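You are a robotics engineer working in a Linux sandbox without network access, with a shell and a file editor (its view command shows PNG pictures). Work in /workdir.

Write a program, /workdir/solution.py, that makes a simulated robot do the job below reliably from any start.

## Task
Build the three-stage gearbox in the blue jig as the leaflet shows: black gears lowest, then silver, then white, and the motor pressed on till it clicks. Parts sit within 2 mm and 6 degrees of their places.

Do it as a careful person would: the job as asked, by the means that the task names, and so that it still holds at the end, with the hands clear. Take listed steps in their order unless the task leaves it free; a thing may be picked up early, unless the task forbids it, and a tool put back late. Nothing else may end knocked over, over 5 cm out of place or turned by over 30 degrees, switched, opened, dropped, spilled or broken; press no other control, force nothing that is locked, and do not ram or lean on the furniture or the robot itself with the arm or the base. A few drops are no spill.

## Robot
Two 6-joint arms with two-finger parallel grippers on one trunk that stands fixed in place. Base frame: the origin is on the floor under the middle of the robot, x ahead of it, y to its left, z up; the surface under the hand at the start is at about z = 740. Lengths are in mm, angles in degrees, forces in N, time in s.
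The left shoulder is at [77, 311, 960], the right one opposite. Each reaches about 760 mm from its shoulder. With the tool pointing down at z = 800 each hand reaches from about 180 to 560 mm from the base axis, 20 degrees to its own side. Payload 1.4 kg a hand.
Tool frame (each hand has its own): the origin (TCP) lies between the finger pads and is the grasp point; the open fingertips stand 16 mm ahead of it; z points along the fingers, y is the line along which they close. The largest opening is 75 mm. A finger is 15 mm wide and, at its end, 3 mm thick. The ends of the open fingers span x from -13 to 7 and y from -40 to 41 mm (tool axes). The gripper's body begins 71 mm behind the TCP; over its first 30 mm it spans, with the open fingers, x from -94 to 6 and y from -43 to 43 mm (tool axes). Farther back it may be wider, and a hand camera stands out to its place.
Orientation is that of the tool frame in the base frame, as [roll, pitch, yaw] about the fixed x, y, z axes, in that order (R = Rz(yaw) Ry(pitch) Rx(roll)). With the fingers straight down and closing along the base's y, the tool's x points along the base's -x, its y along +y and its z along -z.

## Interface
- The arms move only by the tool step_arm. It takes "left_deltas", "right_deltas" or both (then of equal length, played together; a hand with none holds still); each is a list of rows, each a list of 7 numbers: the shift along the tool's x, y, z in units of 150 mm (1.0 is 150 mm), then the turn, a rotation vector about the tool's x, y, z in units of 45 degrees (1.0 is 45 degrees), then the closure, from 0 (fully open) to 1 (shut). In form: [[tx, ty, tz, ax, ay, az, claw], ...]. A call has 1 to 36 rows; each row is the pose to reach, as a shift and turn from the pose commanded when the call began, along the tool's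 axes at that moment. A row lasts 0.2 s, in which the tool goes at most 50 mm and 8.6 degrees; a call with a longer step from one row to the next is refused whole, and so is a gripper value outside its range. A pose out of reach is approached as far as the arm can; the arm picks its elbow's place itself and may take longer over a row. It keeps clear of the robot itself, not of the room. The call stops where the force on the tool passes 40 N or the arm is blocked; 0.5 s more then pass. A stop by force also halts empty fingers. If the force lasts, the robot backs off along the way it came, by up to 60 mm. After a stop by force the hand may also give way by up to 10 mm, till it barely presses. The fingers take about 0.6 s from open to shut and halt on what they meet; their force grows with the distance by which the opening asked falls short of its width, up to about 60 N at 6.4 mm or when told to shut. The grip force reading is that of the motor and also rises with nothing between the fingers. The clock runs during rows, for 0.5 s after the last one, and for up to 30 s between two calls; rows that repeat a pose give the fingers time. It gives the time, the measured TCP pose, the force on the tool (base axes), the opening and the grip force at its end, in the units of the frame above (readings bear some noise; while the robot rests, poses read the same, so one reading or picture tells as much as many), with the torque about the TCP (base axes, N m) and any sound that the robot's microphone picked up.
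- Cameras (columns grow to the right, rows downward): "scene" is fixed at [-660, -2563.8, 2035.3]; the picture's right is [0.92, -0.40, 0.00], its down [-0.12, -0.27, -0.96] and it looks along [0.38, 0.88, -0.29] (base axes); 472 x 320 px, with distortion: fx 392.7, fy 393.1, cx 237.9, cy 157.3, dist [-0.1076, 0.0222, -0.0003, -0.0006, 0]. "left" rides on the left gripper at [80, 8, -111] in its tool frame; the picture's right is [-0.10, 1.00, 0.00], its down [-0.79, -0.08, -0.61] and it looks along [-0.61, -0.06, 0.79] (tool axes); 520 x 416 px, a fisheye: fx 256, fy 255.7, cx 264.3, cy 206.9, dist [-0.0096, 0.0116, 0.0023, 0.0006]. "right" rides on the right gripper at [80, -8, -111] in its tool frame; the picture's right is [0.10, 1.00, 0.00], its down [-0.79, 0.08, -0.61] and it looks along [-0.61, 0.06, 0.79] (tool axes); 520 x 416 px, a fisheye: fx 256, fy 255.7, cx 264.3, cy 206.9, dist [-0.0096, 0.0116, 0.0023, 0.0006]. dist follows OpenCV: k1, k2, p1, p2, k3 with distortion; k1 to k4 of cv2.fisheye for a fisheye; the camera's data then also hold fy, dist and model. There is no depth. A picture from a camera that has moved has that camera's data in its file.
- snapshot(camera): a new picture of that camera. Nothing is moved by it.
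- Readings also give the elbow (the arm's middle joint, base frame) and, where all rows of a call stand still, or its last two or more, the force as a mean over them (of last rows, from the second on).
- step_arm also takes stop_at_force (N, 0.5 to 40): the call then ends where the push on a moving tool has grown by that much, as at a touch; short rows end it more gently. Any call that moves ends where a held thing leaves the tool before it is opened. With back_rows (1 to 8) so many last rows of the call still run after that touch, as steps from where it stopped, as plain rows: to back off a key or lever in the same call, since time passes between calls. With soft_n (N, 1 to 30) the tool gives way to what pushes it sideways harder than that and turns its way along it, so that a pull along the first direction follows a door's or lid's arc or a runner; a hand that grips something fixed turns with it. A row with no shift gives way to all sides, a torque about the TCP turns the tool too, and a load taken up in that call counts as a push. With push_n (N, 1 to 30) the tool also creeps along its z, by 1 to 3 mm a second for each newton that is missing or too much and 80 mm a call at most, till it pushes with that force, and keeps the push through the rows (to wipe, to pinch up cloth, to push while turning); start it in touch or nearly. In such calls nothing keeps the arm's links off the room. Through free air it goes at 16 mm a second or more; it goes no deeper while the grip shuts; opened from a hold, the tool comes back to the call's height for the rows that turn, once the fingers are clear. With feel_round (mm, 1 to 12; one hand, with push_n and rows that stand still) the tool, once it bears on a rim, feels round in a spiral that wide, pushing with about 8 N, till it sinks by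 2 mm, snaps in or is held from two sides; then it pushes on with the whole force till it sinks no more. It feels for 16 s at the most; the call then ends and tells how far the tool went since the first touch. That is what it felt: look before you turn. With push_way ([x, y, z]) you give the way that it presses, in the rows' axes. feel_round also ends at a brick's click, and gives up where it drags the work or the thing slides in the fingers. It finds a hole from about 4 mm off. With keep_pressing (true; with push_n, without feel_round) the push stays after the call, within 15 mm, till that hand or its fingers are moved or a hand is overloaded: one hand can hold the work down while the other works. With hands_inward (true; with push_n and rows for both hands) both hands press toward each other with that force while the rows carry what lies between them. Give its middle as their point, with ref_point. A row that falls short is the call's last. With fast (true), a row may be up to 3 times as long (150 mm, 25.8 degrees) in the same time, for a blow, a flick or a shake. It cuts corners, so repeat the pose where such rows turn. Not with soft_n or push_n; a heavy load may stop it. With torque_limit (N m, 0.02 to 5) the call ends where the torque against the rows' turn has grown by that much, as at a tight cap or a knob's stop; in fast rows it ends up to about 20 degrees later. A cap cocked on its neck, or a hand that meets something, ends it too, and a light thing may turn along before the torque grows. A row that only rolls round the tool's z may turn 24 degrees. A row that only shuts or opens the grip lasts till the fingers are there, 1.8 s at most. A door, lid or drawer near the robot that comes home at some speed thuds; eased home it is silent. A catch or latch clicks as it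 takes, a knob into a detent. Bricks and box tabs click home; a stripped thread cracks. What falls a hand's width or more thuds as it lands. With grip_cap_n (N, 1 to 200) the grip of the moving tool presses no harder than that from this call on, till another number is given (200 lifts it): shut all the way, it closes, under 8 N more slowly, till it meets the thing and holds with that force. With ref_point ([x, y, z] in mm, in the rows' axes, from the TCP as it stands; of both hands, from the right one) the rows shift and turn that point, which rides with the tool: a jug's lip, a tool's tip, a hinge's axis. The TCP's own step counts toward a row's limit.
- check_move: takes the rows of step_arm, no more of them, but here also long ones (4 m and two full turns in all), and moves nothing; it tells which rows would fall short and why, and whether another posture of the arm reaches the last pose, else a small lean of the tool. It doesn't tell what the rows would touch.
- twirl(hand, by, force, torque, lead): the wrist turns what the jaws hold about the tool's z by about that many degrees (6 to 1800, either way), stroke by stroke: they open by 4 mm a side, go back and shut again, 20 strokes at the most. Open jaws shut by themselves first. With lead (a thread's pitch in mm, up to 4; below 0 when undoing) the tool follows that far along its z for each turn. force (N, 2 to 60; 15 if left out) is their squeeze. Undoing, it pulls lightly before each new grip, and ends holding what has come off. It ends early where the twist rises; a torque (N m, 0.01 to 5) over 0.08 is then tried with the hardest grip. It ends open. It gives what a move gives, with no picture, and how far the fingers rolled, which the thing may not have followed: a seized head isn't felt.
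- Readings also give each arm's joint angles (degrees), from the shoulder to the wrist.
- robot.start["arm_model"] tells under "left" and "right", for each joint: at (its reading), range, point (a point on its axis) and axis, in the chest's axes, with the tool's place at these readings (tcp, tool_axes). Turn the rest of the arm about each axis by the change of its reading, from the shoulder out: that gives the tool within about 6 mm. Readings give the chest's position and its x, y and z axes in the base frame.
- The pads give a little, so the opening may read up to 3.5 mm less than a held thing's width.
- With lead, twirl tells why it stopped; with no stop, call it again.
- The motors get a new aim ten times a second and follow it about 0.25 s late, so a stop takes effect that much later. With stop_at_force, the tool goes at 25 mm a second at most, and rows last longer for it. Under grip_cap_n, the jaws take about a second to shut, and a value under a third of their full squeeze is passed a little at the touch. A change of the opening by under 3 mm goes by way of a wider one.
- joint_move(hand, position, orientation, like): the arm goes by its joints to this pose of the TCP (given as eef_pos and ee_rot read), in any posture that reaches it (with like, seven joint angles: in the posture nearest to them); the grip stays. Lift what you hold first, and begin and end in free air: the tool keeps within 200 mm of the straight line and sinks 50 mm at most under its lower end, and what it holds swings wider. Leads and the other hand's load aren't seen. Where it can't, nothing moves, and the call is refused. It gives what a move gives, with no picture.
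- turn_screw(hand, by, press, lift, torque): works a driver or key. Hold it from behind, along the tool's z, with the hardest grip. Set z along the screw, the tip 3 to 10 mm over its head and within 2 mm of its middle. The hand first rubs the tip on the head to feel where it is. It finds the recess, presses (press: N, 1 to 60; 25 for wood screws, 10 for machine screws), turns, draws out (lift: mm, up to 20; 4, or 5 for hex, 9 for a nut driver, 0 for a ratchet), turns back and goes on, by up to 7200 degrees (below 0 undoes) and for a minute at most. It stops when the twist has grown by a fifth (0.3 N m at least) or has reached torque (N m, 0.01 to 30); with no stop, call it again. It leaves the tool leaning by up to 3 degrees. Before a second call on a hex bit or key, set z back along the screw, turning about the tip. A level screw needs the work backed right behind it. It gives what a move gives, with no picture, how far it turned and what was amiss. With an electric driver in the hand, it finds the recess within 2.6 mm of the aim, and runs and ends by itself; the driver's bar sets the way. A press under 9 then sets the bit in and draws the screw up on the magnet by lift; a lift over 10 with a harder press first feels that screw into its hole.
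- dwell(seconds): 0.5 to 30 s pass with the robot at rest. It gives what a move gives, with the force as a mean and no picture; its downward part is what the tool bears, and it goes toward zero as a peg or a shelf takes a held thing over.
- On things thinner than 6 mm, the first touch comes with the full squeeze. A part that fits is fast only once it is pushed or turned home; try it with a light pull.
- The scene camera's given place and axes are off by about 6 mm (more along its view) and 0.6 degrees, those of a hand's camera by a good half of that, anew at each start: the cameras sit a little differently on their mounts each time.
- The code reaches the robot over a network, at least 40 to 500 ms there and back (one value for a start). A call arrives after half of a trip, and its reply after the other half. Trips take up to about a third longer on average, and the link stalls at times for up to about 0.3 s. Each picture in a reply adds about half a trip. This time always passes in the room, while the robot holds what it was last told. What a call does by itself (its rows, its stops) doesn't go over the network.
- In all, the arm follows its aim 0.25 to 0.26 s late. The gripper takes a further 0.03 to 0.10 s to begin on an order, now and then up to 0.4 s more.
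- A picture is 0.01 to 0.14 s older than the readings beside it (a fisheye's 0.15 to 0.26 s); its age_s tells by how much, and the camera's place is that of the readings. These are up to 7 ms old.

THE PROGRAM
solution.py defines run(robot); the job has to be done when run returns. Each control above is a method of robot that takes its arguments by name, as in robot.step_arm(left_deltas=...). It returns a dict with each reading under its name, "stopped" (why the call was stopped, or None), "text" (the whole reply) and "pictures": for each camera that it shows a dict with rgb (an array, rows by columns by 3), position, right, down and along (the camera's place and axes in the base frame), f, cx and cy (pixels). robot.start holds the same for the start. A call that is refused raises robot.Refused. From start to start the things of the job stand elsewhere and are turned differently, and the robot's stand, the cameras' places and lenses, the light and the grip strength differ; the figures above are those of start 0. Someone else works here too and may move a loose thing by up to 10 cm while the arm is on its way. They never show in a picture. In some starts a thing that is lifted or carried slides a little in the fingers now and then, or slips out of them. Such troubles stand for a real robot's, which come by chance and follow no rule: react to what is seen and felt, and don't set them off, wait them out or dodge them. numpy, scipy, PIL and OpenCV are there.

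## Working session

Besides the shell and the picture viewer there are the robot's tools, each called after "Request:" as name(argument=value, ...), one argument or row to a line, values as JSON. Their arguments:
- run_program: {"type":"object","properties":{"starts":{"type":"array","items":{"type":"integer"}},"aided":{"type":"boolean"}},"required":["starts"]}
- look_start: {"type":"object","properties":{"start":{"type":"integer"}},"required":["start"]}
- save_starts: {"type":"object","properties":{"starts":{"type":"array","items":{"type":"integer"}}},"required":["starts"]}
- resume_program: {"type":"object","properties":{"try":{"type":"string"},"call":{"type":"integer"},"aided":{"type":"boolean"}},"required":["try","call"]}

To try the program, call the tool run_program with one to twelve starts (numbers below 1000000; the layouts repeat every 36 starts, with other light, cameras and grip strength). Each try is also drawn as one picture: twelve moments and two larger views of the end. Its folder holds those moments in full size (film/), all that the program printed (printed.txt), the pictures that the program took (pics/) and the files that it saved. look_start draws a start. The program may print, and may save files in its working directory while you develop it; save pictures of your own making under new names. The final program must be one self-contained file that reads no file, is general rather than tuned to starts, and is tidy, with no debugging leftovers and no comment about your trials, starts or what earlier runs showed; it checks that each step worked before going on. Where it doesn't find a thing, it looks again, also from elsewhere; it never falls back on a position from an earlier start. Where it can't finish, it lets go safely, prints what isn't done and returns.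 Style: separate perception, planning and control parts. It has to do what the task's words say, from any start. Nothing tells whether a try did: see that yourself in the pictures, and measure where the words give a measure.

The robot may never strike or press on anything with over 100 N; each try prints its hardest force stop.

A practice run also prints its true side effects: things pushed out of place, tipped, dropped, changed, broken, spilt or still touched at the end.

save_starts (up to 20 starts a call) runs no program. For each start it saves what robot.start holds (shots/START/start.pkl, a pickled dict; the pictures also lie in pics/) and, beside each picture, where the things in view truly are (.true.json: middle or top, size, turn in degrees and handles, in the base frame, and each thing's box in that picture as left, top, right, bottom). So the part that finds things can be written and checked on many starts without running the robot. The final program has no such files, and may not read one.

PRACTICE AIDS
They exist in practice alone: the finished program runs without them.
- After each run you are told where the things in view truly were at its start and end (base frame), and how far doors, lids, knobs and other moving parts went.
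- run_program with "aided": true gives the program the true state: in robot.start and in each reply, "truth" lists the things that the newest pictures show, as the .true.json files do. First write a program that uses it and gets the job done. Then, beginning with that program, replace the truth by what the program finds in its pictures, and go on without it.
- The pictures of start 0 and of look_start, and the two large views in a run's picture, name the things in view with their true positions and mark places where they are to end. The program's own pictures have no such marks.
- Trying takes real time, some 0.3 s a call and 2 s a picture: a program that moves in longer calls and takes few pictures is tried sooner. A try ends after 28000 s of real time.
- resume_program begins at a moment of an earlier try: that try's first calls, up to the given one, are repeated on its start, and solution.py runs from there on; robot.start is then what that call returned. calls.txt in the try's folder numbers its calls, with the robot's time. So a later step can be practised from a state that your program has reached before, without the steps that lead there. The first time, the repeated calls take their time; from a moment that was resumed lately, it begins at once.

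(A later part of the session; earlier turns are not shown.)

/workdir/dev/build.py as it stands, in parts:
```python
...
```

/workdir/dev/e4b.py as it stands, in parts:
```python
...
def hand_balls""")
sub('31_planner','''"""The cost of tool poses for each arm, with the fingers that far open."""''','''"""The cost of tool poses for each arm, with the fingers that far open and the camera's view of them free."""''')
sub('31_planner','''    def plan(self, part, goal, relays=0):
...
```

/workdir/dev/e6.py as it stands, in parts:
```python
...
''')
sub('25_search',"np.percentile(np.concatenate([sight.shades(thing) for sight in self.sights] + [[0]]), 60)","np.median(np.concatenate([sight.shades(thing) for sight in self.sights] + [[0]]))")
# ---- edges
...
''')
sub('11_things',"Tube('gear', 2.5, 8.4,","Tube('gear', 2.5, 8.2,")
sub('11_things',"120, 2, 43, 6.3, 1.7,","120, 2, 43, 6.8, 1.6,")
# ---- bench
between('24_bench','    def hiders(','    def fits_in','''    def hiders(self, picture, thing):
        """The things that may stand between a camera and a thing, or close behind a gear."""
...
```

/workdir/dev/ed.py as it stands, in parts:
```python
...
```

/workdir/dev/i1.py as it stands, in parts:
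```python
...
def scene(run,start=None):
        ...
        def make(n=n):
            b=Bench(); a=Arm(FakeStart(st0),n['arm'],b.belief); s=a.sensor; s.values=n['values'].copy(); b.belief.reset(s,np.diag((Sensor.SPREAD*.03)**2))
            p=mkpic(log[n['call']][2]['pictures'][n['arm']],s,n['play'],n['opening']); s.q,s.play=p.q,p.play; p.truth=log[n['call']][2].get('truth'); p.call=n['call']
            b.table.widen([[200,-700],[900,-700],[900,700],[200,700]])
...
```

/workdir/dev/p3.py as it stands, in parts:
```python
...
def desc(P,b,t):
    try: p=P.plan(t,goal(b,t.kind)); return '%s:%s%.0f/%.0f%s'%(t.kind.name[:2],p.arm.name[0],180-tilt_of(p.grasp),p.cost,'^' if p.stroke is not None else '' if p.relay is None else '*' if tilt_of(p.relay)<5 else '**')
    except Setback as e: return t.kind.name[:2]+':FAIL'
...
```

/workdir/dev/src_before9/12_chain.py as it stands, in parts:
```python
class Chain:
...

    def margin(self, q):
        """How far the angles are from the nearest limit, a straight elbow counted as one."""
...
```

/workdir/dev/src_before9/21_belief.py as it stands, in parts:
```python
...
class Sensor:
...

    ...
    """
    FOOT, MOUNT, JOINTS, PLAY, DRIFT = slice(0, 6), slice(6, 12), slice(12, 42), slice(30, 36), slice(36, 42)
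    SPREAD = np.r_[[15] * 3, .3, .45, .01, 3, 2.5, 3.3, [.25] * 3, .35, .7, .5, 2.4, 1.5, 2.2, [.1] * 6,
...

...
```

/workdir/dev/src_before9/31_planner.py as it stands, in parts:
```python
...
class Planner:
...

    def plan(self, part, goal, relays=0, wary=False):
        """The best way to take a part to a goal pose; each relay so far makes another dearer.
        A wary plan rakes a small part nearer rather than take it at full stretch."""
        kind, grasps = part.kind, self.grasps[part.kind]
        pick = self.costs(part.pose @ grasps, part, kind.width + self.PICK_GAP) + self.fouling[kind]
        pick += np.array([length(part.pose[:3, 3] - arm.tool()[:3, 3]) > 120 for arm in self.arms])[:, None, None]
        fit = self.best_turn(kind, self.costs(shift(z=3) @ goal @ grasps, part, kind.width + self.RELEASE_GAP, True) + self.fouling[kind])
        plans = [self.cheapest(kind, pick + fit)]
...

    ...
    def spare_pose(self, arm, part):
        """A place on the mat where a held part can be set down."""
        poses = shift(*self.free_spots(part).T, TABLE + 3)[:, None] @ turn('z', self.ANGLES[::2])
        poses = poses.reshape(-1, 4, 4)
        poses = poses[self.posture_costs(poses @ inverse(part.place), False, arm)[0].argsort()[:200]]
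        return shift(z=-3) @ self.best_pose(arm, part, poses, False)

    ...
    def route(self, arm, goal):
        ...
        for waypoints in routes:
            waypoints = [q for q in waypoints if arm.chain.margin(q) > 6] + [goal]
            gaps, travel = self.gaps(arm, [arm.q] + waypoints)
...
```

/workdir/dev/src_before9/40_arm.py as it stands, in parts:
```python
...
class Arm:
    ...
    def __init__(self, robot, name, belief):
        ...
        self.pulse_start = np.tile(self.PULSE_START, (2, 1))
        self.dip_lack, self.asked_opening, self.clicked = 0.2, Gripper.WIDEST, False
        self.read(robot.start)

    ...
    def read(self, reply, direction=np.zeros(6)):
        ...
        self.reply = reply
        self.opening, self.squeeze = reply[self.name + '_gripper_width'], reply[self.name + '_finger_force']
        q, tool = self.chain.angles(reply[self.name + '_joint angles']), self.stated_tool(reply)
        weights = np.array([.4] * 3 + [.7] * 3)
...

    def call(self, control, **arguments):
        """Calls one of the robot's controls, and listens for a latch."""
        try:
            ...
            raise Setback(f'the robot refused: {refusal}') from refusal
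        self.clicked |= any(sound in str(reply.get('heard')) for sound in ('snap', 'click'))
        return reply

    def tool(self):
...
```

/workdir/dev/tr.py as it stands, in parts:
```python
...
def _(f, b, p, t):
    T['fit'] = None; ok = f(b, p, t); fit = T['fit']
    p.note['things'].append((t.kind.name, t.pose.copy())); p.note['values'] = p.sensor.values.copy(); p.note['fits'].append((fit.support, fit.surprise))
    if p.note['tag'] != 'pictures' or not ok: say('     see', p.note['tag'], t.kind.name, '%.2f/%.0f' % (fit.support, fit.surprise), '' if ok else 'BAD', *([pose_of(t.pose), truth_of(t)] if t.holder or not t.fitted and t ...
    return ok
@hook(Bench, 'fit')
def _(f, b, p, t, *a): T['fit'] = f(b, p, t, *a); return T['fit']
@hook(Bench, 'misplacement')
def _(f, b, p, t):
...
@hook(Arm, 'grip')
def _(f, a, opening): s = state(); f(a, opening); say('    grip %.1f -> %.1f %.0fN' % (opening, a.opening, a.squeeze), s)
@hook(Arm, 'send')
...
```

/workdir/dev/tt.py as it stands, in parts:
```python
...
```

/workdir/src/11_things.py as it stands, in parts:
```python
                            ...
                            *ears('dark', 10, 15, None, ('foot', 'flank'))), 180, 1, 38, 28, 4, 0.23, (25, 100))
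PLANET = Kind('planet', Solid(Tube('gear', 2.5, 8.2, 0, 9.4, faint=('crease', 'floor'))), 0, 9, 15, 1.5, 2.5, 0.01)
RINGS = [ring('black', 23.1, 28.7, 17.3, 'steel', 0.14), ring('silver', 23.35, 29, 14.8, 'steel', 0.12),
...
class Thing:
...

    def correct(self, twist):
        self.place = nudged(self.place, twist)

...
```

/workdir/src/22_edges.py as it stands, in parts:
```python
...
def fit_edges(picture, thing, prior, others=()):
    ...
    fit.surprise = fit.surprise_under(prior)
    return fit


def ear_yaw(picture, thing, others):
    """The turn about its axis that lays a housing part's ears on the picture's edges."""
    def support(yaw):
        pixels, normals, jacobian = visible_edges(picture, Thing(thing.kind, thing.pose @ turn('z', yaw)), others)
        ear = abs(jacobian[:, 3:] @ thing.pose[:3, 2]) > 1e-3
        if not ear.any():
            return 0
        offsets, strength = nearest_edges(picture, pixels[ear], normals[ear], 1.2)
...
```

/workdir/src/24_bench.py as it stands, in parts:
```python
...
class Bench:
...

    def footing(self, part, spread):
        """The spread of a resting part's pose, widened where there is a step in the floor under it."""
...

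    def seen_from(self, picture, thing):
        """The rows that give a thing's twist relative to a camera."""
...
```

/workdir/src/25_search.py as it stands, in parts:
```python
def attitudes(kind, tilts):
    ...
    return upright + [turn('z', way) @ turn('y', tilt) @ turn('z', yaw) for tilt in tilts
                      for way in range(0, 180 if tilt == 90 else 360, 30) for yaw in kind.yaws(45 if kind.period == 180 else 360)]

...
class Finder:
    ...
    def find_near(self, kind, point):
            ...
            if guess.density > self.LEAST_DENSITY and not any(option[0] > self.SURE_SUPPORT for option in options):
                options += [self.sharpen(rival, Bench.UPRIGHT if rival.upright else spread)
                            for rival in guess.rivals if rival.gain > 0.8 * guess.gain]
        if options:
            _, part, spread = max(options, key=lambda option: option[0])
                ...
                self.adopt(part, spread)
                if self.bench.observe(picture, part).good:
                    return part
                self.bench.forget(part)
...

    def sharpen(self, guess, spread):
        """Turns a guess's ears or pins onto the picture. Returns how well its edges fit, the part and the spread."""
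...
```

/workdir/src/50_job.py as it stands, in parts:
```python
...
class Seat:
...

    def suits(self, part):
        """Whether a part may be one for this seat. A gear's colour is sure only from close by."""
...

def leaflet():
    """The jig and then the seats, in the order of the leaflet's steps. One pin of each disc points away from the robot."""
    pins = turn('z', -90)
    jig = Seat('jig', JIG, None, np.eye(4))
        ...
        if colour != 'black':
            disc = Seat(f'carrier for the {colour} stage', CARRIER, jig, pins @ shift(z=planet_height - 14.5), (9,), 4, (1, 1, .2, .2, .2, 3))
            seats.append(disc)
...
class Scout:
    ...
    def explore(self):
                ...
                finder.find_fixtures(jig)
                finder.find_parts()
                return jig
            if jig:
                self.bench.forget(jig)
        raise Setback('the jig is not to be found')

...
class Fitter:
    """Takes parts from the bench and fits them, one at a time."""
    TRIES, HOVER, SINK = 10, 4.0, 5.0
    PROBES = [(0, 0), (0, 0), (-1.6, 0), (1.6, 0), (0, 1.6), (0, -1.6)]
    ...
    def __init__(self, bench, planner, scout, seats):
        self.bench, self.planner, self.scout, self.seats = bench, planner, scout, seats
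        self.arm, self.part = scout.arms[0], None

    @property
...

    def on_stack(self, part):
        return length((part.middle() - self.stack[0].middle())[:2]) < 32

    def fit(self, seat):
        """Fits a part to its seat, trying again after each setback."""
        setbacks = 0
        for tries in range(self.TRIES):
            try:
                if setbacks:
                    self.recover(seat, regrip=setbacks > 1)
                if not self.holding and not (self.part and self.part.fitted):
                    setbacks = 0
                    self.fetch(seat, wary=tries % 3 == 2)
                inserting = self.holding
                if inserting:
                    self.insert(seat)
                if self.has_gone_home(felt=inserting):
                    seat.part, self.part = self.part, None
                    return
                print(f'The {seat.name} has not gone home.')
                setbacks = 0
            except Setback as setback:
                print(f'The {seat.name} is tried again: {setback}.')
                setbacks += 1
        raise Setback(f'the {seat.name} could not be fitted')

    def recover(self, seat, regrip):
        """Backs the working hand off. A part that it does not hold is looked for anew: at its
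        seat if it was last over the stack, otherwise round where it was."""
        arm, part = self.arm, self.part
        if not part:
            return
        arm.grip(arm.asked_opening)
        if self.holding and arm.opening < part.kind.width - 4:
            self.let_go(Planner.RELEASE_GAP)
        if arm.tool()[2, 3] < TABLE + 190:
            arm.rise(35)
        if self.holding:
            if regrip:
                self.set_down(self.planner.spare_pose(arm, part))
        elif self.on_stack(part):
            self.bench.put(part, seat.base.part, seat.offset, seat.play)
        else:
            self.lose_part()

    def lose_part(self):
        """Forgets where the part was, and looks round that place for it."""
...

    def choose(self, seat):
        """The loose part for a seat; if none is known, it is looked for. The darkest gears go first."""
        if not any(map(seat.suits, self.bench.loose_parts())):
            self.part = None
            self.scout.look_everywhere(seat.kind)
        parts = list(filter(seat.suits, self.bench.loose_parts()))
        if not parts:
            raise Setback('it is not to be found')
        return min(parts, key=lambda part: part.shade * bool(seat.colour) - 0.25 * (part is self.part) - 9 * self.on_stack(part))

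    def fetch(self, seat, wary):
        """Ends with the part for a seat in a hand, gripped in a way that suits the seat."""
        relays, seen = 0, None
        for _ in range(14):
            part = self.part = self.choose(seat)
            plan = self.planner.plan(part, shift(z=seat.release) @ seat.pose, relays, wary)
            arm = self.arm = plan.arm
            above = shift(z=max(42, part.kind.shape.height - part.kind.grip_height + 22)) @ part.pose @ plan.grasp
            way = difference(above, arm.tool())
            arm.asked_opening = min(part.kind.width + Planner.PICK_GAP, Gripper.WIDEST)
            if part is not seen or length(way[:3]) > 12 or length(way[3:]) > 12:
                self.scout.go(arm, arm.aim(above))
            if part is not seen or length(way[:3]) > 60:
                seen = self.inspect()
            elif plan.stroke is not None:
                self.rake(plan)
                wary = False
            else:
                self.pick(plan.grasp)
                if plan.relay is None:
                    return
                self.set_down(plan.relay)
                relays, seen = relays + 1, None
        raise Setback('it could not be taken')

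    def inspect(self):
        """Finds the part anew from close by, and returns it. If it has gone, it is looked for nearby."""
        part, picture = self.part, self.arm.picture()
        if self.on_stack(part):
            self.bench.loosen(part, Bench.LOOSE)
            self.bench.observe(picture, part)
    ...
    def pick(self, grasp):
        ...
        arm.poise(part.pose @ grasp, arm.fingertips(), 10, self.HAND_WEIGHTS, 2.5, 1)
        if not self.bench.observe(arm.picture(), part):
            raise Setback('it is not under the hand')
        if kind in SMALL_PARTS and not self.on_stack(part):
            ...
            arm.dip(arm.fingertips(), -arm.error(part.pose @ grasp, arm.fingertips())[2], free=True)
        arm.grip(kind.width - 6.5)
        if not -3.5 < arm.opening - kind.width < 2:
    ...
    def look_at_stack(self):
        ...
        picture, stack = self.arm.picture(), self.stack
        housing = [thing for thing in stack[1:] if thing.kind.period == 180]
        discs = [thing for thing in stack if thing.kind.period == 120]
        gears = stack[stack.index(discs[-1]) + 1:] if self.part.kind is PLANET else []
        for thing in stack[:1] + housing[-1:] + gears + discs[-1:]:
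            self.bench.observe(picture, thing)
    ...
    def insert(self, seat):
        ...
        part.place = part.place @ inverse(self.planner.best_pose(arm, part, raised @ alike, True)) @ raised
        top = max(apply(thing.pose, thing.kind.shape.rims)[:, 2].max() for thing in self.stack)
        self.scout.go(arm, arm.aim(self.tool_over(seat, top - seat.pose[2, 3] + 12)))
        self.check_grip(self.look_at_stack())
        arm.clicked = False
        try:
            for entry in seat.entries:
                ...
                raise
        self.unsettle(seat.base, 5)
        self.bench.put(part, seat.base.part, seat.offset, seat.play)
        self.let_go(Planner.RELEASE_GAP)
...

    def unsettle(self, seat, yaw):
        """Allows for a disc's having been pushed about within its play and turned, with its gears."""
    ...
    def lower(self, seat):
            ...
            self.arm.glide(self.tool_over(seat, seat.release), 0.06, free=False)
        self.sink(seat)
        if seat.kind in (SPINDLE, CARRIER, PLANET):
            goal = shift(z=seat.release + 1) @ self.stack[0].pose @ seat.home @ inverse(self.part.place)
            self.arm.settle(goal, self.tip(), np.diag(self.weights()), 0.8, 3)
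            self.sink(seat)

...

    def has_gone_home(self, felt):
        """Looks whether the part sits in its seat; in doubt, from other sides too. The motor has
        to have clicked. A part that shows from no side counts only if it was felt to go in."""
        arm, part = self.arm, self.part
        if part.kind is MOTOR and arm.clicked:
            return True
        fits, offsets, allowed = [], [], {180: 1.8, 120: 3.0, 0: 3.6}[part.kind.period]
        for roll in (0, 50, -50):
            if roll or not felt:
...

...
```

```bash
cd /workdir/dev; cat > e7.py <<'E'
from ed import *
# ---- routes, handicaps, spare pose
sub('12_chain','''    def margin(self, q):''','''    def within(self, q):
        """The nearest angles that keep well away from all limits."""
        return np.clip(q, np.maximum(self.low, (-180, -180, 6, -180, -180, -180)) + 8, self.high - 8)

    def margin(self, q):''')
sub('31_planner',"waypoints = [q for q in waypoints if arm.chain.margin(q) > 6] + [goal]","waypoints = [*map(arm.chain.within, waypoints), goal]")
sub('31_planner','''    def plan(self, part, goal, relays=0, wary=False):
        """The best way to take a part to a goal pose; each relay so far makes another dearer.
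        A wary plan rakes a small part nearer rather than take it at full stretch."""''','''    def plan(self, part, goal, handicaps, relays, wary):
        """The best way to take a part to a goal pose. Each arm has a handicap, and each relay so far
        makes another dearer. A wary plan rakes a small part nearer rather than take it at full stretch."""''')
sub('31_planner',"        pick += np.array([length(part.pose[:3, 3] - arm.tool()[:3, 3]) > 120 for arm in self.arms])[:, None, None]\n","        pick += (handicaps - handicaps.min())[:, None, None]\n")
sub('31_planner',"self.free_spots(part).T, TABLE + 3)","self.free_spots(part).T, TABLE + 12)")
sub('31_planner',"return shift(z=-3) @ self.best_pose","return shift(z=-12) @ self.best_pose")
# ---- search: each floor nearby
sub('25_search','''                options += [self.sharpen(rival, Bench.UPRIGHT if rival.upright else spread)
                            for rival in guess.rivals if rival.gain > 0.8 * guess.gain]
''','''                options += [self.sharpen(variant, Bench.UPRIGHT if rival.upright else spread)
                            for rival in guess.rivals if rival.gain > 0.8 * guess.gain for variant in self.on_each_floor(rival)]
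''')
sub('25_search','''    def sharpen(self''','''    def on_each_floor(self, guess):
        """The guess, moved along its line of sight onto each level of floor that is near."""
        thing, middle = guess.thing, guess.thing.middle()
        ray, foot = middle - guess.sight.picture.eye, apply(thing.pose, thing.kind.shape.rims)[:, 2].min()
        for floor in sorted(self.bench.floors(middle, 25 if guess.upright else 0), key=lambda floor: abs(floor - foot)):
            yield replace(guess, thing=Thing(thing.kind, shift(*ray * (floor - foot) / ray[2]) @ thing.pose))

    def sharpen(self''')
between('24_bench','    def footing(','    def seen_from','''    def floors(self, point, radius):
        return {self.floor(point + way) for way in [0, *radius * turn('z', range(0, 360, 60))[:, :3, 0]]}

    def footing(self, part, spread):
        """The spread of a resting part's pose, widened where there is a step in the floor under it."""
        return np.maximum(spread, np.ptp([*self.floors(part.middle(), 12)]) * np.array([0, 0, .6, .3, .3, 0]))

''')
# ---- arm: sounds
sub('40_arm',"self.dip_lack, self.asked_opening, self.clicked = 0.2, Gripper.WIDEST, False","self.dip_lack, self.asked_opening, self.heard = 0.2, Gripper.WIDEST, ''")
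sub('40_arm',"        self.opening, self.squeeze = reply[self.name + '_gripper_width'], reply[self.name + '_finger_force']\n","        self.opening = reply[self.name + '_gripper_width']\n")
sub('40_arm',"and listens for a latch.","and listens.")
sub('40_arm','''        self.clicked |= any(sound in str(reply.get('heard')) for sound in ('snap', 'click'))
        return reply
''','''        self.heard += str(reply.get('heard') or '')
        return reply

    @property
    def clicked(self):
        return 'snap' in self.heard or 'click' in self.heard
''')
sub('21_belief',"FOOT, MOUNT, JOINTS, PLAY, DRIFT = slice(0, 6), slice(6, 12), slice(12, 42), slice(30, 36), slice(36, 42)","FOOT, MOUNT, JOINTS, DRIFT = slice(0, 6), slice(6, 12), slice(12, 42), slice(36, 42)")
sub('dev/tr',"say('    grip %.1f -> %.1f %.0fN' % (opening, a.opening, a.squeeze), s)","say('    grip %.1f -> %.1f' % (opening, a.opening), s)")
sub('dev/tr',"T['fit'] = None; ok = f(b, p, t); fit = T['fit']","fit = f(b, p, t); ok = fit.good")
sub('dev/tr',"    return ok\n@hook(Bench, 'fit')\ndef _(f, b, p, t, *a): T['fit'] = f(b, p, t, *a); return T['fit']\n","""    return fit
@hook(Bench, 'fit')
def _(f, b, p, t, *a): fit = f(b, p, t, *a); T['fits'] = T.get('fits', [])[-1:] + [fit]; return fit
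@hook(Bench, 'allow_slide')
def _(f, b, t, d): T['slid'] = d > 1; f(b, t, d)
@hook(Bench, 'follow_grip')
def _(f, b, p, t):
    before = t.pose; f(b, p, t); h, s = T['fits']; p.note['things'].append((t.kind.name, t.pose.copy())); p.note['values'] = p.sensor.values.copy(); p.note['fits'].append((h.support, h.surprise))
    say('     held', t.kind.name, '%.2f/%.0f %.2f' % (h.support, h.surprise, s.support), 'SLID' if T['slid'] else '', difference(t.pose, before).round(1), pose_of(t.pose), truth_of(t))
""")
sub('dev/p3',"P.plan(t,goal(b,t.kind))","P.plan(t,goal(b,t.kind),np.zeros(2),0,False)")
# ---- job
between('50_job','    def suits(self, part):','\n\ndef leaflet','''    def mismatch(self, part):
        """How far a part's shade is from the colour that the seat needs."""
        darkest, lightest = PLANET_SHADES.get(self.colour, (-np.inf, np.inf))
        return max(darkest - part.shade, 0, part.shade - lightest)

    def suits(self, part):
        """Whether a part may be one for this seat. A gear's colour is sure only from close by."""
        return part.kind is self.kind and not (part.inspected and self.mismatch(part))
''')
sub('50_job',"(9,), 4, (1, 1, .2, .2, .2, 3))","(9,), 4.5, (1, 1, .2, .2, .2, 3))")
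sub('50_job',"        self.arm, self.part = scout.arms[0], None\n","        self.arm, self.part, self.handicaps = scout.arms[0], None, np.zeros(2)\n")
between('50_job','    def fit(self, seat):','    def lose_part','''    def fit(self, seat):
        """Fits a part to its seat, trying again after each setback, and then rather with the other arm."""
        setbacks, self.handicaps = 0, np.zeros(2)
        for tries in range(self.TRIES):
            try:
                if setbacks:
                    self.recover(seat, regrip=setbacks > 1 or seat.kind is PLANET)
                if not self.holding and not (self.part and self.part.fitted):
                    setbacks = 0
                    self.fetch(seat, wary=tries % 3 == 2)
                inserting = self.holding
                if inserting:
                    self.insert(seat)
                if self.has_gone_home(felt=inserting and 'thud' not in self.arm.heard):
                    seat.part, self.part = self.part, None
                    return
                print(f'The {seat.name} has not gone home.')
                setbacks = 0
            except Setback as setback:
                print(f'The {seat.name} is tried again: {setback}.')
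                setbacks += 1
            self.handicaps[self.scout.arms.index(self.arm)] += 2 * tries
        raise Setback(f'the {seat.name} could not be fitted')

    def recover(self, seat, regrip):
        """Backs the working hand off. A part that it does not hold is looked for anew: at its
        seat if it was last over the stack, otherwise round where it was."""
        arm, part = self.arm, self.part
        if not part:
            return
        arm.grip(arm.asked_opening)
        if self.holding and arm.opening < part.kind.width - 4:
            self.let_go(Planner.RELEASE_GAP)
        if arm.tool()[2, 3] < TABLE + 190:
            arm.rise(35 if self.holding else max(35, part.top() + 25 - arm.fingertips()[2]))
        if self.holding:
            if regrip:
                self.set_down(self.planner.spare_pose(arm, part))
        elif self.on_stack(part):
            self.bench.put(part, seat.base.part, seat.offset, seat.play)
        else:
            if not part.inspected:
                self.bench.mirages.append(part)
            self.lose_part()

''')
between('50_job','    def choose(self','    def inspect','''    def choose(self, seat):
        """The loose part for a seat; if none is known, it is looked for. The darkest gears go first."""
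        if not any(map(seat.suits, self.bench.loose_parts())):
            self.part = None
            self.scout.look_everywhere(seat.kind)
        parts = list(filter(seat.suits, self.bench.loose_parts()))
        if not parts:
            raise Setback('it is not to be found')
        return min(parts, key=lambda part: (not self.on_stack(part), seat.mismatch(part) > 0.3,
                                            part.shade * bool(seat.colour) - 0.25 * (part is self.part)))

    def fetch(self, seat, wary):
        """Ends with the part for a seat in a hand, gripped in a way that suits the seat.
        The arm that has had a look at it is favoured, more so with each look."""
        relays, seen, handicaps, rounds = 0, None, self.handicaps.copy(), self.scout.rounds
        for _ in range(20):
            if self.scout.rounds > rounds + 1:
                break
            part = self.part = self.choose(seat)
            plan = self.planner.plan(part, shift(z=seat.release) @ seat.pose, handicaps, relays, wary)
            arm = self.arm = plan.arm
            above = shift(z=max(42, part.kind.shape.height - part.kind.grip_height + 22)) @ part.pose @ plan.grasp
            way = difference(above, arm.tool())
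            arm.asked_opening = min(part.kind.width + Planner.PICK_GAP, Gripper.WIDEST)
            if part is not seen or length(way[:3]) > 12 or length(way[3:]) > 12:
                self.scout.go(arm, arm.aim(above))
            if part is not seen or length(way[:3]) > 60:
                again, seen = part.inspected, self.inspect()
                handicaps = handicaps * again + (2 + 10 * again) * np.array([other is not arm for other in self.scout.arms])
            elif plan.stroke is not None:
                self.rake(plan)
                wary = False
            else:
                self.pick(plan.grasp)
                if plan.relay is None:
                    return
                self.set_down(plan.relay)
                relays, seen, handicaps = relays + 1, None, np.zeros(2)
        raise Setback('it could not be taken')

''')
sub('50_job','''        if not self.bench.observe(arm.picture(), part):
            raise''','''        fit = self.bench.observe(arm.picture(), part)
        if not fit.good and (fit.support < 0.36 or fit.surprise > 6):
            raise''')
sub('50_job','''        top = max(apply(thing.pose, thing.kind.shape.rims)[:, 2].max() for thing in self.stack)
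''','''        top = max(thing.top() for thing in self.stack)
''')
sub('50_job',"        arm.clicked = False\n","        arm.heard = ''\n")
sub('11_things','''    def correct(self, twist):''','''    def top(self):
        return apply(self.pose, self.kind.shape.rims)[:, 2].max()

    def correct(self, twist):''')
between('50_job','        self.unsettle(seat.base, 5)\n','    def unsettle','''        self.free_fingers()
        self.unsettle(seat.base, 5)
        self.bench.put(part, seat.base.part, seat.offset, seat.play)
        self.let_go(Planner.RELEASE_GAP)
        arm.rise(part.kind.shape.height - part.kind.grip_height + 22)

    def free_fingers(self):
        """Lifts the fingertips out of the ring round a carrier: opened there, they would wedge in it."""
        arm, part = self.arm, self.part
        for _ in range(4 * (part.kind is CARRIER)):
            depth = self.housing().top() - DOWEL_LENGTH - arm.fingertips()[2]
            if depth < -1:
                arm.grip(part.kind.width + Planner.RELEASE_GAP)
                if arm.opening > arm.asked_opening - 3:
                    return
                arm.grip(part.kind.width - self.SQUEEZE)
            arm.rise(max(depth + 2.5, 2), 0.1)

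''')
sub('50_job',"TRIES, HOVER, SINK = 10, 4.0, 5.0","TRIES, HOVER, SINK, SQUEEZE = 10, 4.0, 5.0, 6.5")
sub('50_job',"arm.grip(kind.width - 6.5)","arm.grip(kind.width - self.SQUEEZE)")
sub('50_job','''    def on_stack(self''','''    def housing(self):
        """The top part of the housing, or the bare jig."""
        return [thing for thing in self.stack if thing.kind.period == 180][-1]

    def on_stack(self''')
sub('50_job',"        housing = [thing for thing in stack[1:] if thing.kind.period == 180]\n","")
sub('50_job',"for thing in stack[:1] + housing[-1:] + gears + discs[-1:]:","for thing in dict.fromkeys([stack[0], self.housing(), *gears, *discs[-1:]]):")
sub('50_job','''            self.sink(seat)

    def sink''','''            self.sink(seat)
        if seat.kind is PLANET and self.height(seat) > seat.release + 2.7:
            raise Setback('it does not go down')

    def sink''')
between('50_job','    def has_gone_home','        for roll in (0, 50, -50):','''    def has_gone_home(self, felt):
        """Looks whether the part sits in its seat; in doubt, from other sides too. The motor has
        to have clicked. A part that shows only faintly counts if it was felt to go in."""
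        arm, part = self.arm, self.part
        if part.kind is MOTOR and arm.clicked:
            return True
        fits, offsets, allowed = [], [], {180: 1.8, 120: 3.0, 0: 3.6}[part.kind.period]
        least, glimpsed = (0.6, False) if part.kind is PLANET else (Fit.LEAST_SUPPORT, True)
''')
sub('50_job',"                self.bench.observe(picture, part)\n            fit, offset","                glimpsed |= self.bench.observe(picture, part).good\n            fit, offset")
sub('50_job',"if fit.support > Fit.LEAST_SUPPORT:\n                fits","if fit.support > least:\n                fits")
sub('50_job',"        elif not felt:\n            self.lose_part()\n        return felt and not fits","        elif felt and glimpsed:\n            return True\n        else:\n            self.lose_part()\n        return False")
sub('50_job','''                finder.find_parts()
                return jig
''','''                finder.find_parts()
                if any(map(self.bench.lacks, PARTS)):
                    Finder(self.bench, self.survey()).find_parts()
                return jig
''')
E
python3 e7.py && python3 lint.py | grep -v unused; python3 r1.py 2>&1 | tail -3 | cut -c1-150; cat c12.py | head -30
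```

```text
undefined self in top
once: ['run']
attrs: {'stop', 'Refused'}
long: [1914]
  File "/workdir/dev/r1.py", line 10, in <module>
    pl=P.plan(part,shift(467,34,806)); print(pl.arm.name,pl.cost)
TypeError: Planner.plan() missing 3 required positional arguments: 'handicaps', 'relays', and 'wary'
from shp import *
class Sen:
    q=play=None
    def __init__(s,d): s.d=d; s.mat_colour=90*np.array(MAT_COLOUR)
    def tool(s,q,p): return s.d['tool']
    def true_mount(s): return inverse(s.d['tool'])@s.d['pose']
def pic(d):
    p=Picture({**d['data'],'rgb':cv2.imdecode(d['data']['rgb'],1)},Sen(d),d['opening']); return p
C=pickle.load(open('/workdir/dev/close.pkl','rb'))
if __name__=='__main__':
  A=collections.defaultdict(Acc)
  for d in C:
    p=pic(d); known=[Thing(KINDS[k],T) for k,T,h,f in d['known'] if h or f]+[Thing(JIG,d['jig'])]
    for name,T in dict(d['things']).items():
        k=KINDS[name]; t=Thing(k,T)
        if k is JIG or (sys.argv[1:] and name not in sys.argv[1:]): continue
        c=[u for u in d['truth'] if KN.get(u['name']) is k]
        u=min(c,key=lambda u:length(t.middle()-u['centre'])) if c else None
        if u is None or length(t.middle()-u['centre'])>5: continue
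        if u['tilt']>2.5: continue
        others=[o for o in known if length(o.middle()-t.middle())>1.5 or o.kind is not k]
        f=fit_edges(p,t,np.diag([2.5,2.5,2.5,1.5,1.5,2])**2,others)
        if f.support<.55: continue
        z=u['foot_top_z'][0]+k.shape.radius*np.sin(u['tilt']*RAD)*(k not in(SPINDLE,CARRIER,COVER,MOTOR))
        ray=Thing(k,f.pose).middle()-p.eye; exp=shift(*ray*(z-f.pose[2,3])/ray[2])@f.pose
        A[u['name'] if k is PLANET else name].add(p,Thing(k,exp),f.pose,others,np.diag([5,5,.7,1.5,1.5,2])**2)
  for k,a in A.items(): a.show(k)
```

```bash
cd /workdir; sed -i 's/def top(self)/def highest(self)/; s/\.top()/.highest()/g' src/*.py; cd runs; grep -h "tried again\|not gone\|Not fin\|left out\|not clear" 02[4-7]_start*/printed.txt | sed 's/.*tried again: //; s/[0-9.]\+/N/g' | cut -c1-90 | sort | uniq -c | sort -rn | head -24; grep -n "HEARD" 02[5-7]_start*/trace.txt | grep -v "snap\|click" | cut -c1-120 | head -20
```

```text
     77 it has not gone homeN
     23 it is not to be foundN
     20 it is not under the handN
     12 it does not go inN
     10 there is no clear way for the armN
      8 the planet lies badly in the handN
      7 the fingers did not close on itN
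      6 it is not seen in the handN
      5 Not finished: the cover could not be fittedN Still to fit: cover, bearing, spindle, black 
      5 Not finished: the black planet N could not be fittedN Still to fit: black planet N, black 
      4 it does not clickN
      3 the fingers do not get down to the floorN
      3 no grasp reaches the silver ringN
      3 it could not be takenN
      3 The hands are not clear yet: the planet lies badly in the handN
      2 the fingers have met somethingN
      2 stopped in row N (right hand): the held thing left the tool; the commanded pose is now the
      2 a move fell shortN
      2 Not finished: the motor could not be fittedN Still to fit: motor
      1 The hands are not clear yet: a move fell shortN
      1 Not finished: the silver ring could not be fittedN Still to fit: silver ring, carrier for 
027_start47/trace.txt:567: 624   HEARD thud
```

```bash
cd /workdir/runs; grep -n "left the tool" 0*/printed.txt | cut -c1-110; cd ../dev; python3 tt.py 027_start47 "white planet" | tail -6;  awk '$1>=620 && $1<=630' ../runs/027_start47/trace.txt | cut -c1-150 | grep -v "see has" | head
```

```text
024_start1/printed.txt:1:cover: stopped in row 5 (left hand): the held thing left the tool; the commanded pose
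025_start0/printed.txt:2:spindle: stopped in row 9 (left hand): the held thing left the tool; the commanded po
025_start3/printed.txt:8:motor: stopped in row 13 (right hand): the held thing left the tool; the commanded po
026_start18/printed.txt:2:The carrier for the white stage is tried again: stopped in row 1 (right hand): the h
026_start5/printed.txt:7:The silver ring is tried again: stopped in row 2 (right hand): the held thing left th
702 white planet gear ((442.0, -99.0, 839.0), 92.0, 0)
702 white planet gear ((418.0, -113.0, 839.0), 113.0, 0)
702 white planet gear ((298.0, -321.0, 748.0), -106.0, 90)
705 white planet gear ((442.0, -99.0, 839.0), 92.0, 0)
705 white planet gear ((418.0, -113.0, 839.0), 113.0, 0)
705 white planet gear ((298.0, -321.0, 748.0), -106.0, 90)
 621      settle 1.39 in 3 [ 1.43  2.63 -2.44 -0.12 -0.55  0.58] [ 1.21  0.5  -2.85 -0.49 -0.42  2.62]
 622     dip 4.7 -> 0.5 [ 0.61 -0.09 -5.19 -0.54 -0.49  3.23] lack 0.13
 623     dip 4.2 -> 0.1 [ 0.64 -0.06 -5.09 -0.54 -0.52  3.27] lack 0.13
 624   HEARD thud
 624     grip 23.0 -> 23.3 0N [414.8  -88.22 855.97]
 627    SEAT planet 0.41/6.3 [-0.84  6.21  1.05 -0.11 -0.08 -0.12] [417.6 -87.2 834.2] yaw 120.5 tilt 0.1 TRUE si [418.0, -86.0] z819 yaw 11 tilt 0
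 630    SEAT planet 0.53/2.2 [ 0.09 -1.51 -2.    0.32 -0.73  0.01] [418.  -87.3 834.2] yaw 119.8 tilt 0.1 TRUE si [418.0, -86.0] z819 yaw 11 tilt 0
 630 == STEP 16 white planet 3 clock 1010 cpu 60 []
 630   plan planet 1.19 [ 562.3 -474.   740. ] yaw 0.0 tilt 0.0 right pitch 15 cost 2.0  
```

```bash
cd /workdir/dev; cat > r5.py <<'E'
import pickle,sys
for run,name in (('024_start1','cover'),('025_start0','spindle'),('025_start3','motor'),('026_start18','carrier'),('026_start5','silver ring')):
    st,log,notes=pickle.load(open(f'/workdir/runs/{run}/rec.pkl','rb'))
    i=next(i for i,l in enumerate(log) if isinstance(l[2],dict) and 'left the tool' in str(l[2].get('stopped')))
    arm='left' if 'left_deltas' in log[i][1] else 'right'
    print(run,i+1,name,[l[2][arm+'_eef_pos'] for l in log[i-2:i+1] if arm+'_eef_pos' in l[2]],'rows',len(log[i][1][arm+'_deltas']),log[i][2].get('heard'),'w',log[i][2][arm+'_gripper_width'])
    seen=set()
    for l in log[i:i+25]:
        if l[0]=='snapshot':
            for t in l[2].get('truth') or []:
                if name in t['name']:
                    v=(tuple(t['centre']),t['yaw'],t['tilt'])
                    if v not in seen and len(seen)<3: seen.add(v); print('    ',v)
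E
python3 r5.py
```

```text
024_start1 62 cover [[617.7, 141.4, 777.2], [618.1, 141.7, 777.5], [623.2, 140.5, 798.5]] rows 8 None w 51.4
     ((663.0, 130.0, 759.0), 100.0, 0)
     ((419.0, -155.0, 825.0), 90.0, 1)
     ((428.0, -152.0, 793.0), 89.0, 1)
025_start0 147 spindle [[394.3, 202.4, 807.7], [394.6, 203.7, 853.4], [466.8, 62.6, 873.9]] rows 14 None w 35.9
     ((416.0, 184.0, 774.0), 69.0, 32)
025_start3 844 motor [[534.6, -400.4, 798.2], [534.1, -400.1, 824.6], [583.4, -227.2, 950.9]] rows 22 thud w 31.6
     ((452.0, -394.0, 764.0), 119.0, 100)
026_start18 587 carrier [[371.9, -29.4, 767.8], [372.9, -29.7, 800.6], [372.8, -29.5, 800.7]] rows 17 None w 36.4
     ((375.0, -37.0, 752.0), -42.0, 0)
     ((525.0, -100.0, 817.0), 29.0, 0)
     ((528.0, -99.0, 867.0), -89.0, 1)
026_start5 773 silver ring [[523.8, -97.8, 841.1], [525.1, -97.9, 873.1], [525.0, -97.7, 872.6]] rows 7 None w 51.9
     ((525.0, -100.0, 824.0), -90.0, 0)
```

```bash
cd /workdir/dev; cat > r1.py <<'E'
from i1 import *
run='027_start58'; st,log,notes=load(run)
n,make=[(n,m) for n,m in scene(run) if n['call']==246][0]
b,p=make()
arms=[Arm(FakeStart(st),k,b.belief) for k in('right','left')]
for a in arms: a.read(log[247][2])
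P=Planner(b,arms); part=min(b.loose_parts(),key=lambda t:length(t.middle()[:2]-(421,-24)))
pl=P.plan(part,shift(467,34,806),np.array([50,0]),0,False); a=pl.arm; goal=a.aim(shift(z=42)@part.pose@pl.grasp); w=P.route(a,goal); print(a.name,np.round(w),P.gaps(a,[a.q]+w)[0].min())
for run in('027_start54','026_start18'):
  for n,make in [(n,m) for n,m in scene(run) if n['tag']=='inspect' and n['call']>690][:7]:
    b,p=make(); ms=[t for t in b.things if t.kind is MOTOR]
    if not ms: continue
    b.forget(ms[0]); t0=time.time(); t=Finder(b,[p]).find_near(MOTOR,ms[0].middle())
    print(run,n['call'],ms[0].middle().round(),'->',t and (t.pose[:3,3].round(),round(tilt_of(t.pose)),round(heading(t.pose[:3,0])),round(b.fit(p,t).support,2)),'%.1fs'%(time.time()-t0))
E
python3 r1.py
```

```text
left [[ 65.  22.  64.  94.  -0.  -0.]
 [-42.  45.  26.  94.  14.  57.]
 [-42.  52.  54.  65.  14.  57.]] 30.0
027_start54 705 [624. 245. 784.] -> (array([626., 249., 750.]), 1, 91, np.float32(0.66)) 5.8s
027_start54 717 [633. 247. 778.] -> (array([626., 250., 751.]), 1, 90, np.float32(0.65)) 5.9s
027_start54 767 [631. 245. 778.] -> (array([626., 249., 750.]), 1, 90, np.float32(0.67)) 5.9s
027_start54 820 [631. 246. 778.] -> (array([626., 250., 750.]), 1, 91, np.float32(0.65)) 6.2s
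027_start54 832 [633. 248. 778.] -> (array([626., 249., 751.]), 1, 90, np.float32(0.63)) 5.9s
027_start54 884 [632. 248. 778.] -> (array([626., 249., 750.]), 1, 91, np.float32(0.66)) 5.9s
027_start54 936 [631. 249. 778.] -> (array([626., 250., 750.]), 1, 91, np.float32(0.67)) 7.0s
026_start18 699 [631. 243. 778.] -> None 0.3s
026_start18 735 [631. 243. 778.] -> None 0.3s
026_start18 770 [631. 243. 778.] -> (array([625., 247., 750.]), 1, 91, np.float32(0.71)) 6.3s
026_start18 783 [629. 243. 778.] -> (array([624., 248., 749.]), 1, 91, np.float32(0.71)) 7.0s
026_start18 796 [630. 245. 778.] -> (array([624., 247., 748.]), 1, 91, np.float32(0.7)) 5.8s
026_start18 809 [629. 244. 778.] -> (array([624., 247., 749.]), 1, 91, np.float32(0.71)) 5.7s
026_start18 822 [629. 247. 778.] -> (array([624., 248., 749.]), 1, 91, np.float32(0.72)) 6.4s
```

```bash
cd /workdir/dev; cat > e8.py <<'E'
from ed import *
sub('11_things',"0, 9, 15, 1.5, 2.5, 0.01)","0, 9, 15, 1.5, 2.5, 0.01, (90,))")
sub('25_search',"for way in range(0, 180 if tilt == 90 else 360, 30) for yaw","for way in range(90, 270 if tilt == 90 else 450, 30) for yaw")
E
python3 e8.py; cat > r6.py <<'E'
from i1 import *
cv2.setNumThreads(1)
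def go(run):
    out=[]
    for n,make in scene(run):
        if n['tag']!='inspect' or not n['things'] or n['things'][-1][0]!='planet' or n['fits'][-1][0]<.45: continue
        b,p=make(); at=apply(n['things'][-1][1],(0,0,4.7)); ps=[t for t in b.loose_parts() if t.kind is PLANET]
        if not ps: continue
        b.forget(min(ps,key=lambda t:length(t.middle()-at))); f=Finder(b,[p]); S=[]; o=f.sharpen
        def sh(g,s): r=o(g,s); S.append((g.upright,r[0],g.gain)); return r
        f.sharpen=sh; t=f.find_near(PLANET,at)
        u=min([u for u in p.truth if 'planet gear' in u['name']],key=lambda u:length(at-u['centre']))
        out.append((run,n['call'],u['name'][0],u['tilt'],tilt_of(t.pose) if t else -1,max([s[1] for s in S if s[0]]+[0]),max([s[1] for s in S if not s[0]]+[0])))
    return out
if __name__=='__main__':
    from multiprocessing import Pool
    runs=[os.path.basename(r) for r in sorted(glob.glob('/workdir/runs/02[6-7]_start*'))]
    with Pool(2) as P: R=sum(P.map(go,runs,1),[])
    print(len(R),'margin',np.percentile([r[5]-r[6] for r in R],[0,2,10,50]))
    for r in R:
        if not 0<=r[4]<10: print(r[:4],np.round(r[4:],2))
E
time python3 r6.py | tail -20; H=60 S=3 NO=1 python3 - <<'E'
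import sys; sys.path.insert(0,'/workdir/dev')
from lib import *
P={p.call+1:p for p in shots('027_start47')}
for c,p in P.items():
    u=[u for u in p.truth or [] if u['tilt']==90]
    if u: print(c,p.tag,p.project(np.array(u[0]['centre'])).round(),round(length(p.eye-u[0]['centre'])),end='; ')
E
```

```text
('027_start47', 326, 's', 0) [89.03  0.87  0.89]
('027_start47', 485, 's', 0) [88.61  0.73  0.78]
('027_start52', 226, 'b', 0) [91.47  0.85  0.88]
('027_start52', 497, 'w', 0) [90.61  0.7   0.73]
('027_start52', 591, 'w', 0) [89.49  0.69  0.79]
('027_start52', 685, 's', 0) [90.    0.84  0.87]
('027_start52', 815, 's', 0) [89.82  0.76  0.79]
('027_start52', 1153, 's', 0) [89.47  0.73  0.76]
('027_start52', 1278, 's', 0) [89.27  0.77  0.81]
('027_start53', 287, 'b', 0) [90.72  0.79  0.79]
('027_start53', 318, 'b', 0) [91.36  0.73  0.78]
('027_start53', 371, 'b', 0) [91.62  0.84  0.85]
('027_start53', 375, 'b', 0) [90.49  0.68  0.79]
('027_start53', 532, 's', 0) [89.89  0.72  0.75]
('027_start54', 230, 'b', 0) [90.67  0.79  0.81]
('027_start54', 310, 'b', 0) [90.91  0.71  0.81]
('027_start54', 437, 's', 0) [89.5   0.79  0.81]
('027_start54', 463, 's', 0) [89.99  0.74  0.77]
('027_start58', 181, 'b', 0) [91.61  0.73  0.79]
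('027_start58', 217, 'b', 0) [90.79  0.77  0.77]
627 has_gone_home [ 58. -21.] 321; 630 has_gone_home [ 374. -105.] 325; 633 inspect [ 474. -350.] 249; 636 pick [ 538. -447.] 235; 645 insert [ 122. -137.] 260; 649 hover [ 105. -148.] 251; 657 has_gone_home [ 127. -138.] 267; 660 inspect [352.  57.] 166; 664 pick [377.  61.] 136; 672 insert [ 250. -169.] 279; 676 hover [ 252. -182.] 273; 689 has_gone_home [ 248. -151.] 291; 692 inspect [ 389. -213.] 295; 695 pick [ 505. -354.] 244; 702 insert [ 80. -74.] 313; 705 hover [ 66. -75.] 300; 
real	0m35.519s
user	1m6.810s
sys	0m1.943s
```

```bash
cd /workdir/dev; cat > r7.py <<'E'
from i1 import *
cv2.setNumThreads(1)
def go(run):
    st,log,notes=load(run); N=[n for n in notes if isinstance(n,dict)]; first=next(n for n in N if n['tag']=='inspect')
    b=Bench(); arms={k:Arm(FakeStart(st),k,b.belief) for k in('right','left')}
    for k,a in arms.items(): a.sensor.values[:]=[n for n in N if n['arm']==k and n['call']<first['call']][-1]['values']
    pics=[]; T={}
    for n in N[:12]:
        pics.append(mkpic(log[n['call']][2]['pictures'][n['arm']],arms[n['arm']].sensor,n['play'],n['opening']))
        for u in log[n['call']][2]['truth']: T[tuple(u['centre'])]=u
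    for k,P,h,f in first['known']:
        if k!='planet': b.add(Thing(KINDS[k],P),[1]*6)
    out=[]
    for g in Finder(b,pics).find([PLANET]):
        u=min(T.values(),key=lambda u:length(g.thing.middle()-u['centre'])); ok=length(g.thing.middle()-u['centre'])<14 and 'planet g' in u['name']
        out.append((u['name'][0] if ok else 'X',max(r.gain for r in g.rivals if not r.upright)/max(r.gain for r in g.rivals if r.upright),g.thing.shade))
    return run,out
if __name__=='__main__':
    from multiprocessing import Pool
    runs=[os.path.basename(r) for r in sorted(glob.glob('/workdir/runs/02[6-7]_start*'))]
    with Pool(2) as P: R=P.map(go,runs,1)
    A=[o for r,x in R for o in x]; print([len(x) for r,x in R])
    for c in 'bswX':
        v=np.array([o[1:] for o in A if o[0]==c])
        if len(v): print(c,len(v),'ratio',np.percentile(v[:,0],[10,50,90,100]),'shade',np.percentile(v[:,1],[0,10,50,90,100]))
E
time python3 r7.py
```

```text
[9, 9, 9, 9, 9, 9, 9, 9, 9, 9, 9, 9, 9, 9, 9, 9, 9, 9, 9, 9]
b 59 ratio [0.9  0.96 1.02 1.06] shade [-1.41 -1.24 -1.03 -0.88 -0.58]
s 59 ratio [0.86 0.91 1.   1.13] shade [0.   0.01 0.23 0.36 0.66]
w 60 ratio [0.84 0.89 0.97 1.12] shade [0.72 0.89 1.15 1.35 1.56]
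X 2 ratio [0.8  0.81 0.82 0.82] shade [0.   0.13 0.63 1.13 1.26]
real	0m37.965s
user	1m6.676s
sys	0m1.361s
```

```bash
cd /workdir/dev; cat > drop.py <<'E'
def run(robot):
    T['robot'] = robot; keep, PLANET.tilts = PLANET.tilts, ()
    bench, seats = Bench(), leaflet()
    arms = [Arm(robot, name, bench.belief) for name in ('right', 'left')]
    planner = Planner(bench, arms); scout = Scout(bench, arms, planner); f = Fitter(bench, planner, scout, seats); T['fitter'] = f
    seats[0].part = scout.explore(); rs = np.random.RandomState(1)
    for colour in ('black', 'silver', 'white') * 2:
        try:
            f.part = None
            f.fetch(Seat('x', PLANET, seats[0], shift(z=64), (9.5,), 2, colour=colour), False)
            arm, part = f.arm, f.part
            spots = planner.free_spots(part); spots = sorted(spots, key=lambda s: abs(length(s - arm.chain.base[:2]) - 480) + .2 * length(s - part.middle()[:2]))
            spot = spots[0]
            tool = shift(*spot, TABLE + 45) @ turn('z', heading(spot - arm.chain.base[:2])) @ turn('y', 180 - (180 - tilt_of(part.place) + 50)) @ turn('z', rs.uniform(-25, 25))
            scout.go(arm, arm.aim(tool)); f.let_go(30); arm.rise(60); arm.asked_opening = 75
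            part.place = shift(*spot, TABLE); part.fitted = True
            for p in scout.pictures(arm, [planner.view(arm, np.r_[spot, TABLE], d, roll, 5, off) for d, roll, off in ((290, 0, 5), (290, 60, 5), (230, 0, 5), (230, 30, 15))]): pass
        except Setback as e: print(e)
E
python3 build.py tr drop
```

```text
2585 lines
```

Request:
run_program(
  starts=[74,79],
  aided=true,
)

```text
start 74: the program ran to its end; ended at 418 s after 198 calls; force stops 2, the hardest at 41 N; side effects: none; picture: runs/028_start74/film.png
truly, at the start (base frame, mm): gear cover middle [482.0, 138.0, 765.0], turned -62.0 degrees; ball bearing middle [478.0, -451.0, 744.0], turned -31.0 degrees; output spindle middle [576.0, -126.0, 770.0], turned -139.0 degrees; black planet gear middle [568.0, -55.0, 745.0], turned -127.0 degrees; black planet gear middle [662.0, -532.0, 745.0], turned -28.0 degrees; black planet gear middle [661.0, -305.0, 745.0], turned -30.0 degrees; black ring gear middle [307.0, -173.0, 752.0], turned 10.0 degrees; planet carrier middle [324.0, -3.0, 752.0], turned -31.0 degrees; silver planet gear middle [655.0, -482.0, 745.0], turned -86.0 degrees; silver planet gear middle [516.0, -593.0, 745.0], turned -112.0 degrees; silver planet gear middle [524.0, -549.0, 745.0], turned 11.0 degrees; silver ring gear middle [388.0, -479.0, 750.0], turned -47.0 degrees; planet carrier middle [308.0, 111.0, 752.0], turned -50.0 degrees; white planet gear middle [319.0, -349.0, 745.0], turned -159.0 degrees; white planet gear middle [390.0, -23.0, 745.0], turned -154.0 degrees; white planet gear middle [423.0, -194.0, 745.0], turned 32.0 degrees
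truly, at the end (base frame, mm): gear cover middle [482.0, 138.0, 765.0], turned -62.0 degrees; ball bearing middle [478.0, -451.0, 744.0], turned -31.0 degrees; output spindle middle [572.0, -95.0, 755.0], turned -160.0 degrees; black planet gear middle [664.0, -336.0, 745.0], turned 16.0 degrees; black ring gear middle [307.0, -173.0, 752.0], turned 10.0 degrees; planet carrier middle [324.0, -3.0, 752.0], turned -31.0 degrees; silver planet gear middle [685.0, -431.0, 745.0], turned -72.0 degrees; silver ring gear middle [388.0, -479.0, 750.0], turned -47.0 degrees; planet carrier middle [308.0, 111.0, 752.0], turned -50.0 degrees; white planet gear middle [319.0, -349.0, 745.0], turned -159.0 degrees; white planet gear middle [390.0, -23.0, 745.0], turned -154.0 degrees; white planet gear middle [433.0, -199.0, 745.0], turned 44.0 degrees; white ring gear middle [333.0, -89.0, 750.0], turned -174.0 degrees; geared motor middle [542.0, 264.0, 783.0], turned 125.0 degrees; gear tray middle [535.0, -315.0, 746.0], turned -90.0 degrees; leaflet middle [790.0, -50.0, 873.0], turned -106.0 degrees
stopped in row 19 (right hand): the force on the tool passed its limit at 40 N (the readings are from after the stop); the commanded pose is now the measured one
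it is not under the hand
stopped in row 15 (right hand): the force on the tool passed its limit at 41 N (the readings are from after the stop); the commanded pose is now the measured one
calls 198 pics 50 real 430 cpu 19

start 79: the program ran to its end; ended at 306 s after 177 calls; force stops 4, the hardest at 40 N; side effects: gb planet21 is still touched; picture: runs/028_start79/film.png
truly, at the start (base frame, mm): gear cover middle [561.0, 211.0, 765.0], turned 64.0 degrees; ball bearing middle [623.0, -102.0, 744.0], turned 49.0 degrees; output spindle middle [693.0, 361.0, 770.0], turned -23.0 degrees; black planet gear middle [505.0, 50.0, 745.0], turned -111.0 degrees; black planet gear middle [496.0, -415.0, 745.0], turned -140.0 degrees; black planet gear middle [571.0, -329.0, 749.0], turned -105.0 degrees; black ring gear middle [401.0, -203.0, 752.0], turned 85.0 degrees; planet carrier middle [456.0, 416.0, 752.0], turned 13.0 degrees; silver planet gear middle [452.0, -433.0, 745.0], turned 61.0 degrees; silver planet gear middle [605.0, -408.0, 745.0], turned 121.0 degrees; silver planet gear middle [613.0, -58.0, 745.0], turned 23.0 degrees; silver ring gear middle [650.0, -501.0, 750.0], turned -151.0 degrees; planet carrier middle [373.0, 202.0, 752.0], turned 39.0 degrees; white planet gear middle [662.0, -20.0, 745.0], turned -86.0 degrees; white planet gear middle [385.0, -16.0, 745.0], turned 139.0 degrees; white planet gear middle [662.0, -408.0, 745.0], turned -53.0 degrees
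truly, at the end (base frame, mm): gear cover middle [561.0, 211.0, 765.0], turned 64.0 degrees; ball bearing middle [623.0, -102.0, 744.0], turned 49.0 degrees; output spindle middle [693.0, 361.0, 770.0], turned -23.0 degrees; black planet gear middle [505.0, 50.0, 745.0], turned -111.0 degrees; black planet gear middle [531.0, -396.0, 745.0], turned -143.0 degrees; black ring gear middle [401.0, -203.0, 752.0], turned 85.0 degrees; planet carrier middle [456.0, 416.0, 752.0], turned 13.0 degrees; silver planet gear middle [533.0, -415.0, 745.0], turned 74.0 degrees; silver planet gear middle [613.0, -58.0, 745.0], turned 23.0 degrees; silver ring gear middle [650.0, -501.0, 750.0], turned -151.0 degrees; planet carrier middle [373.0, 202.0, 752.0], turned 39.0 degrees; white planet gear middle [404.0, -7.0, 749.0], turned 151.0 degrees; white ring gear middle [453.0, -553.0, 750.0], turned 47.0 degrees; geared motor middle [374.0, 77.0, 778.0], turned 37.0 degrees; gear tray middle [559.0, -255.0, 746.0], turned -87.0 degrees; leaflet middle [821.0, -156.0, 873.0], turned -97.0 degrees
stopped in row 7 (right hand): the force on the tool passed its limit at 40 N (the readings are from after the stop); the commanded pose is now the measured one
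stopped in row 6 (right hand): the force on the tool passed its limit at 40 N (the readings are from after the stop); the commanded pose is now the measured one
a move fell short
stopped in row 14 (right hand): the force on the tool passed its limit at 40 N (the readings are from after the stop); the commanded pose is now the measured one
stopped in row 7 (right hand): the force on the tool passed its limit at 40 N (the readings are from after the stop); the commanded pose is now the measured one
calls 177 pics 40 real 294 cpu 17
```

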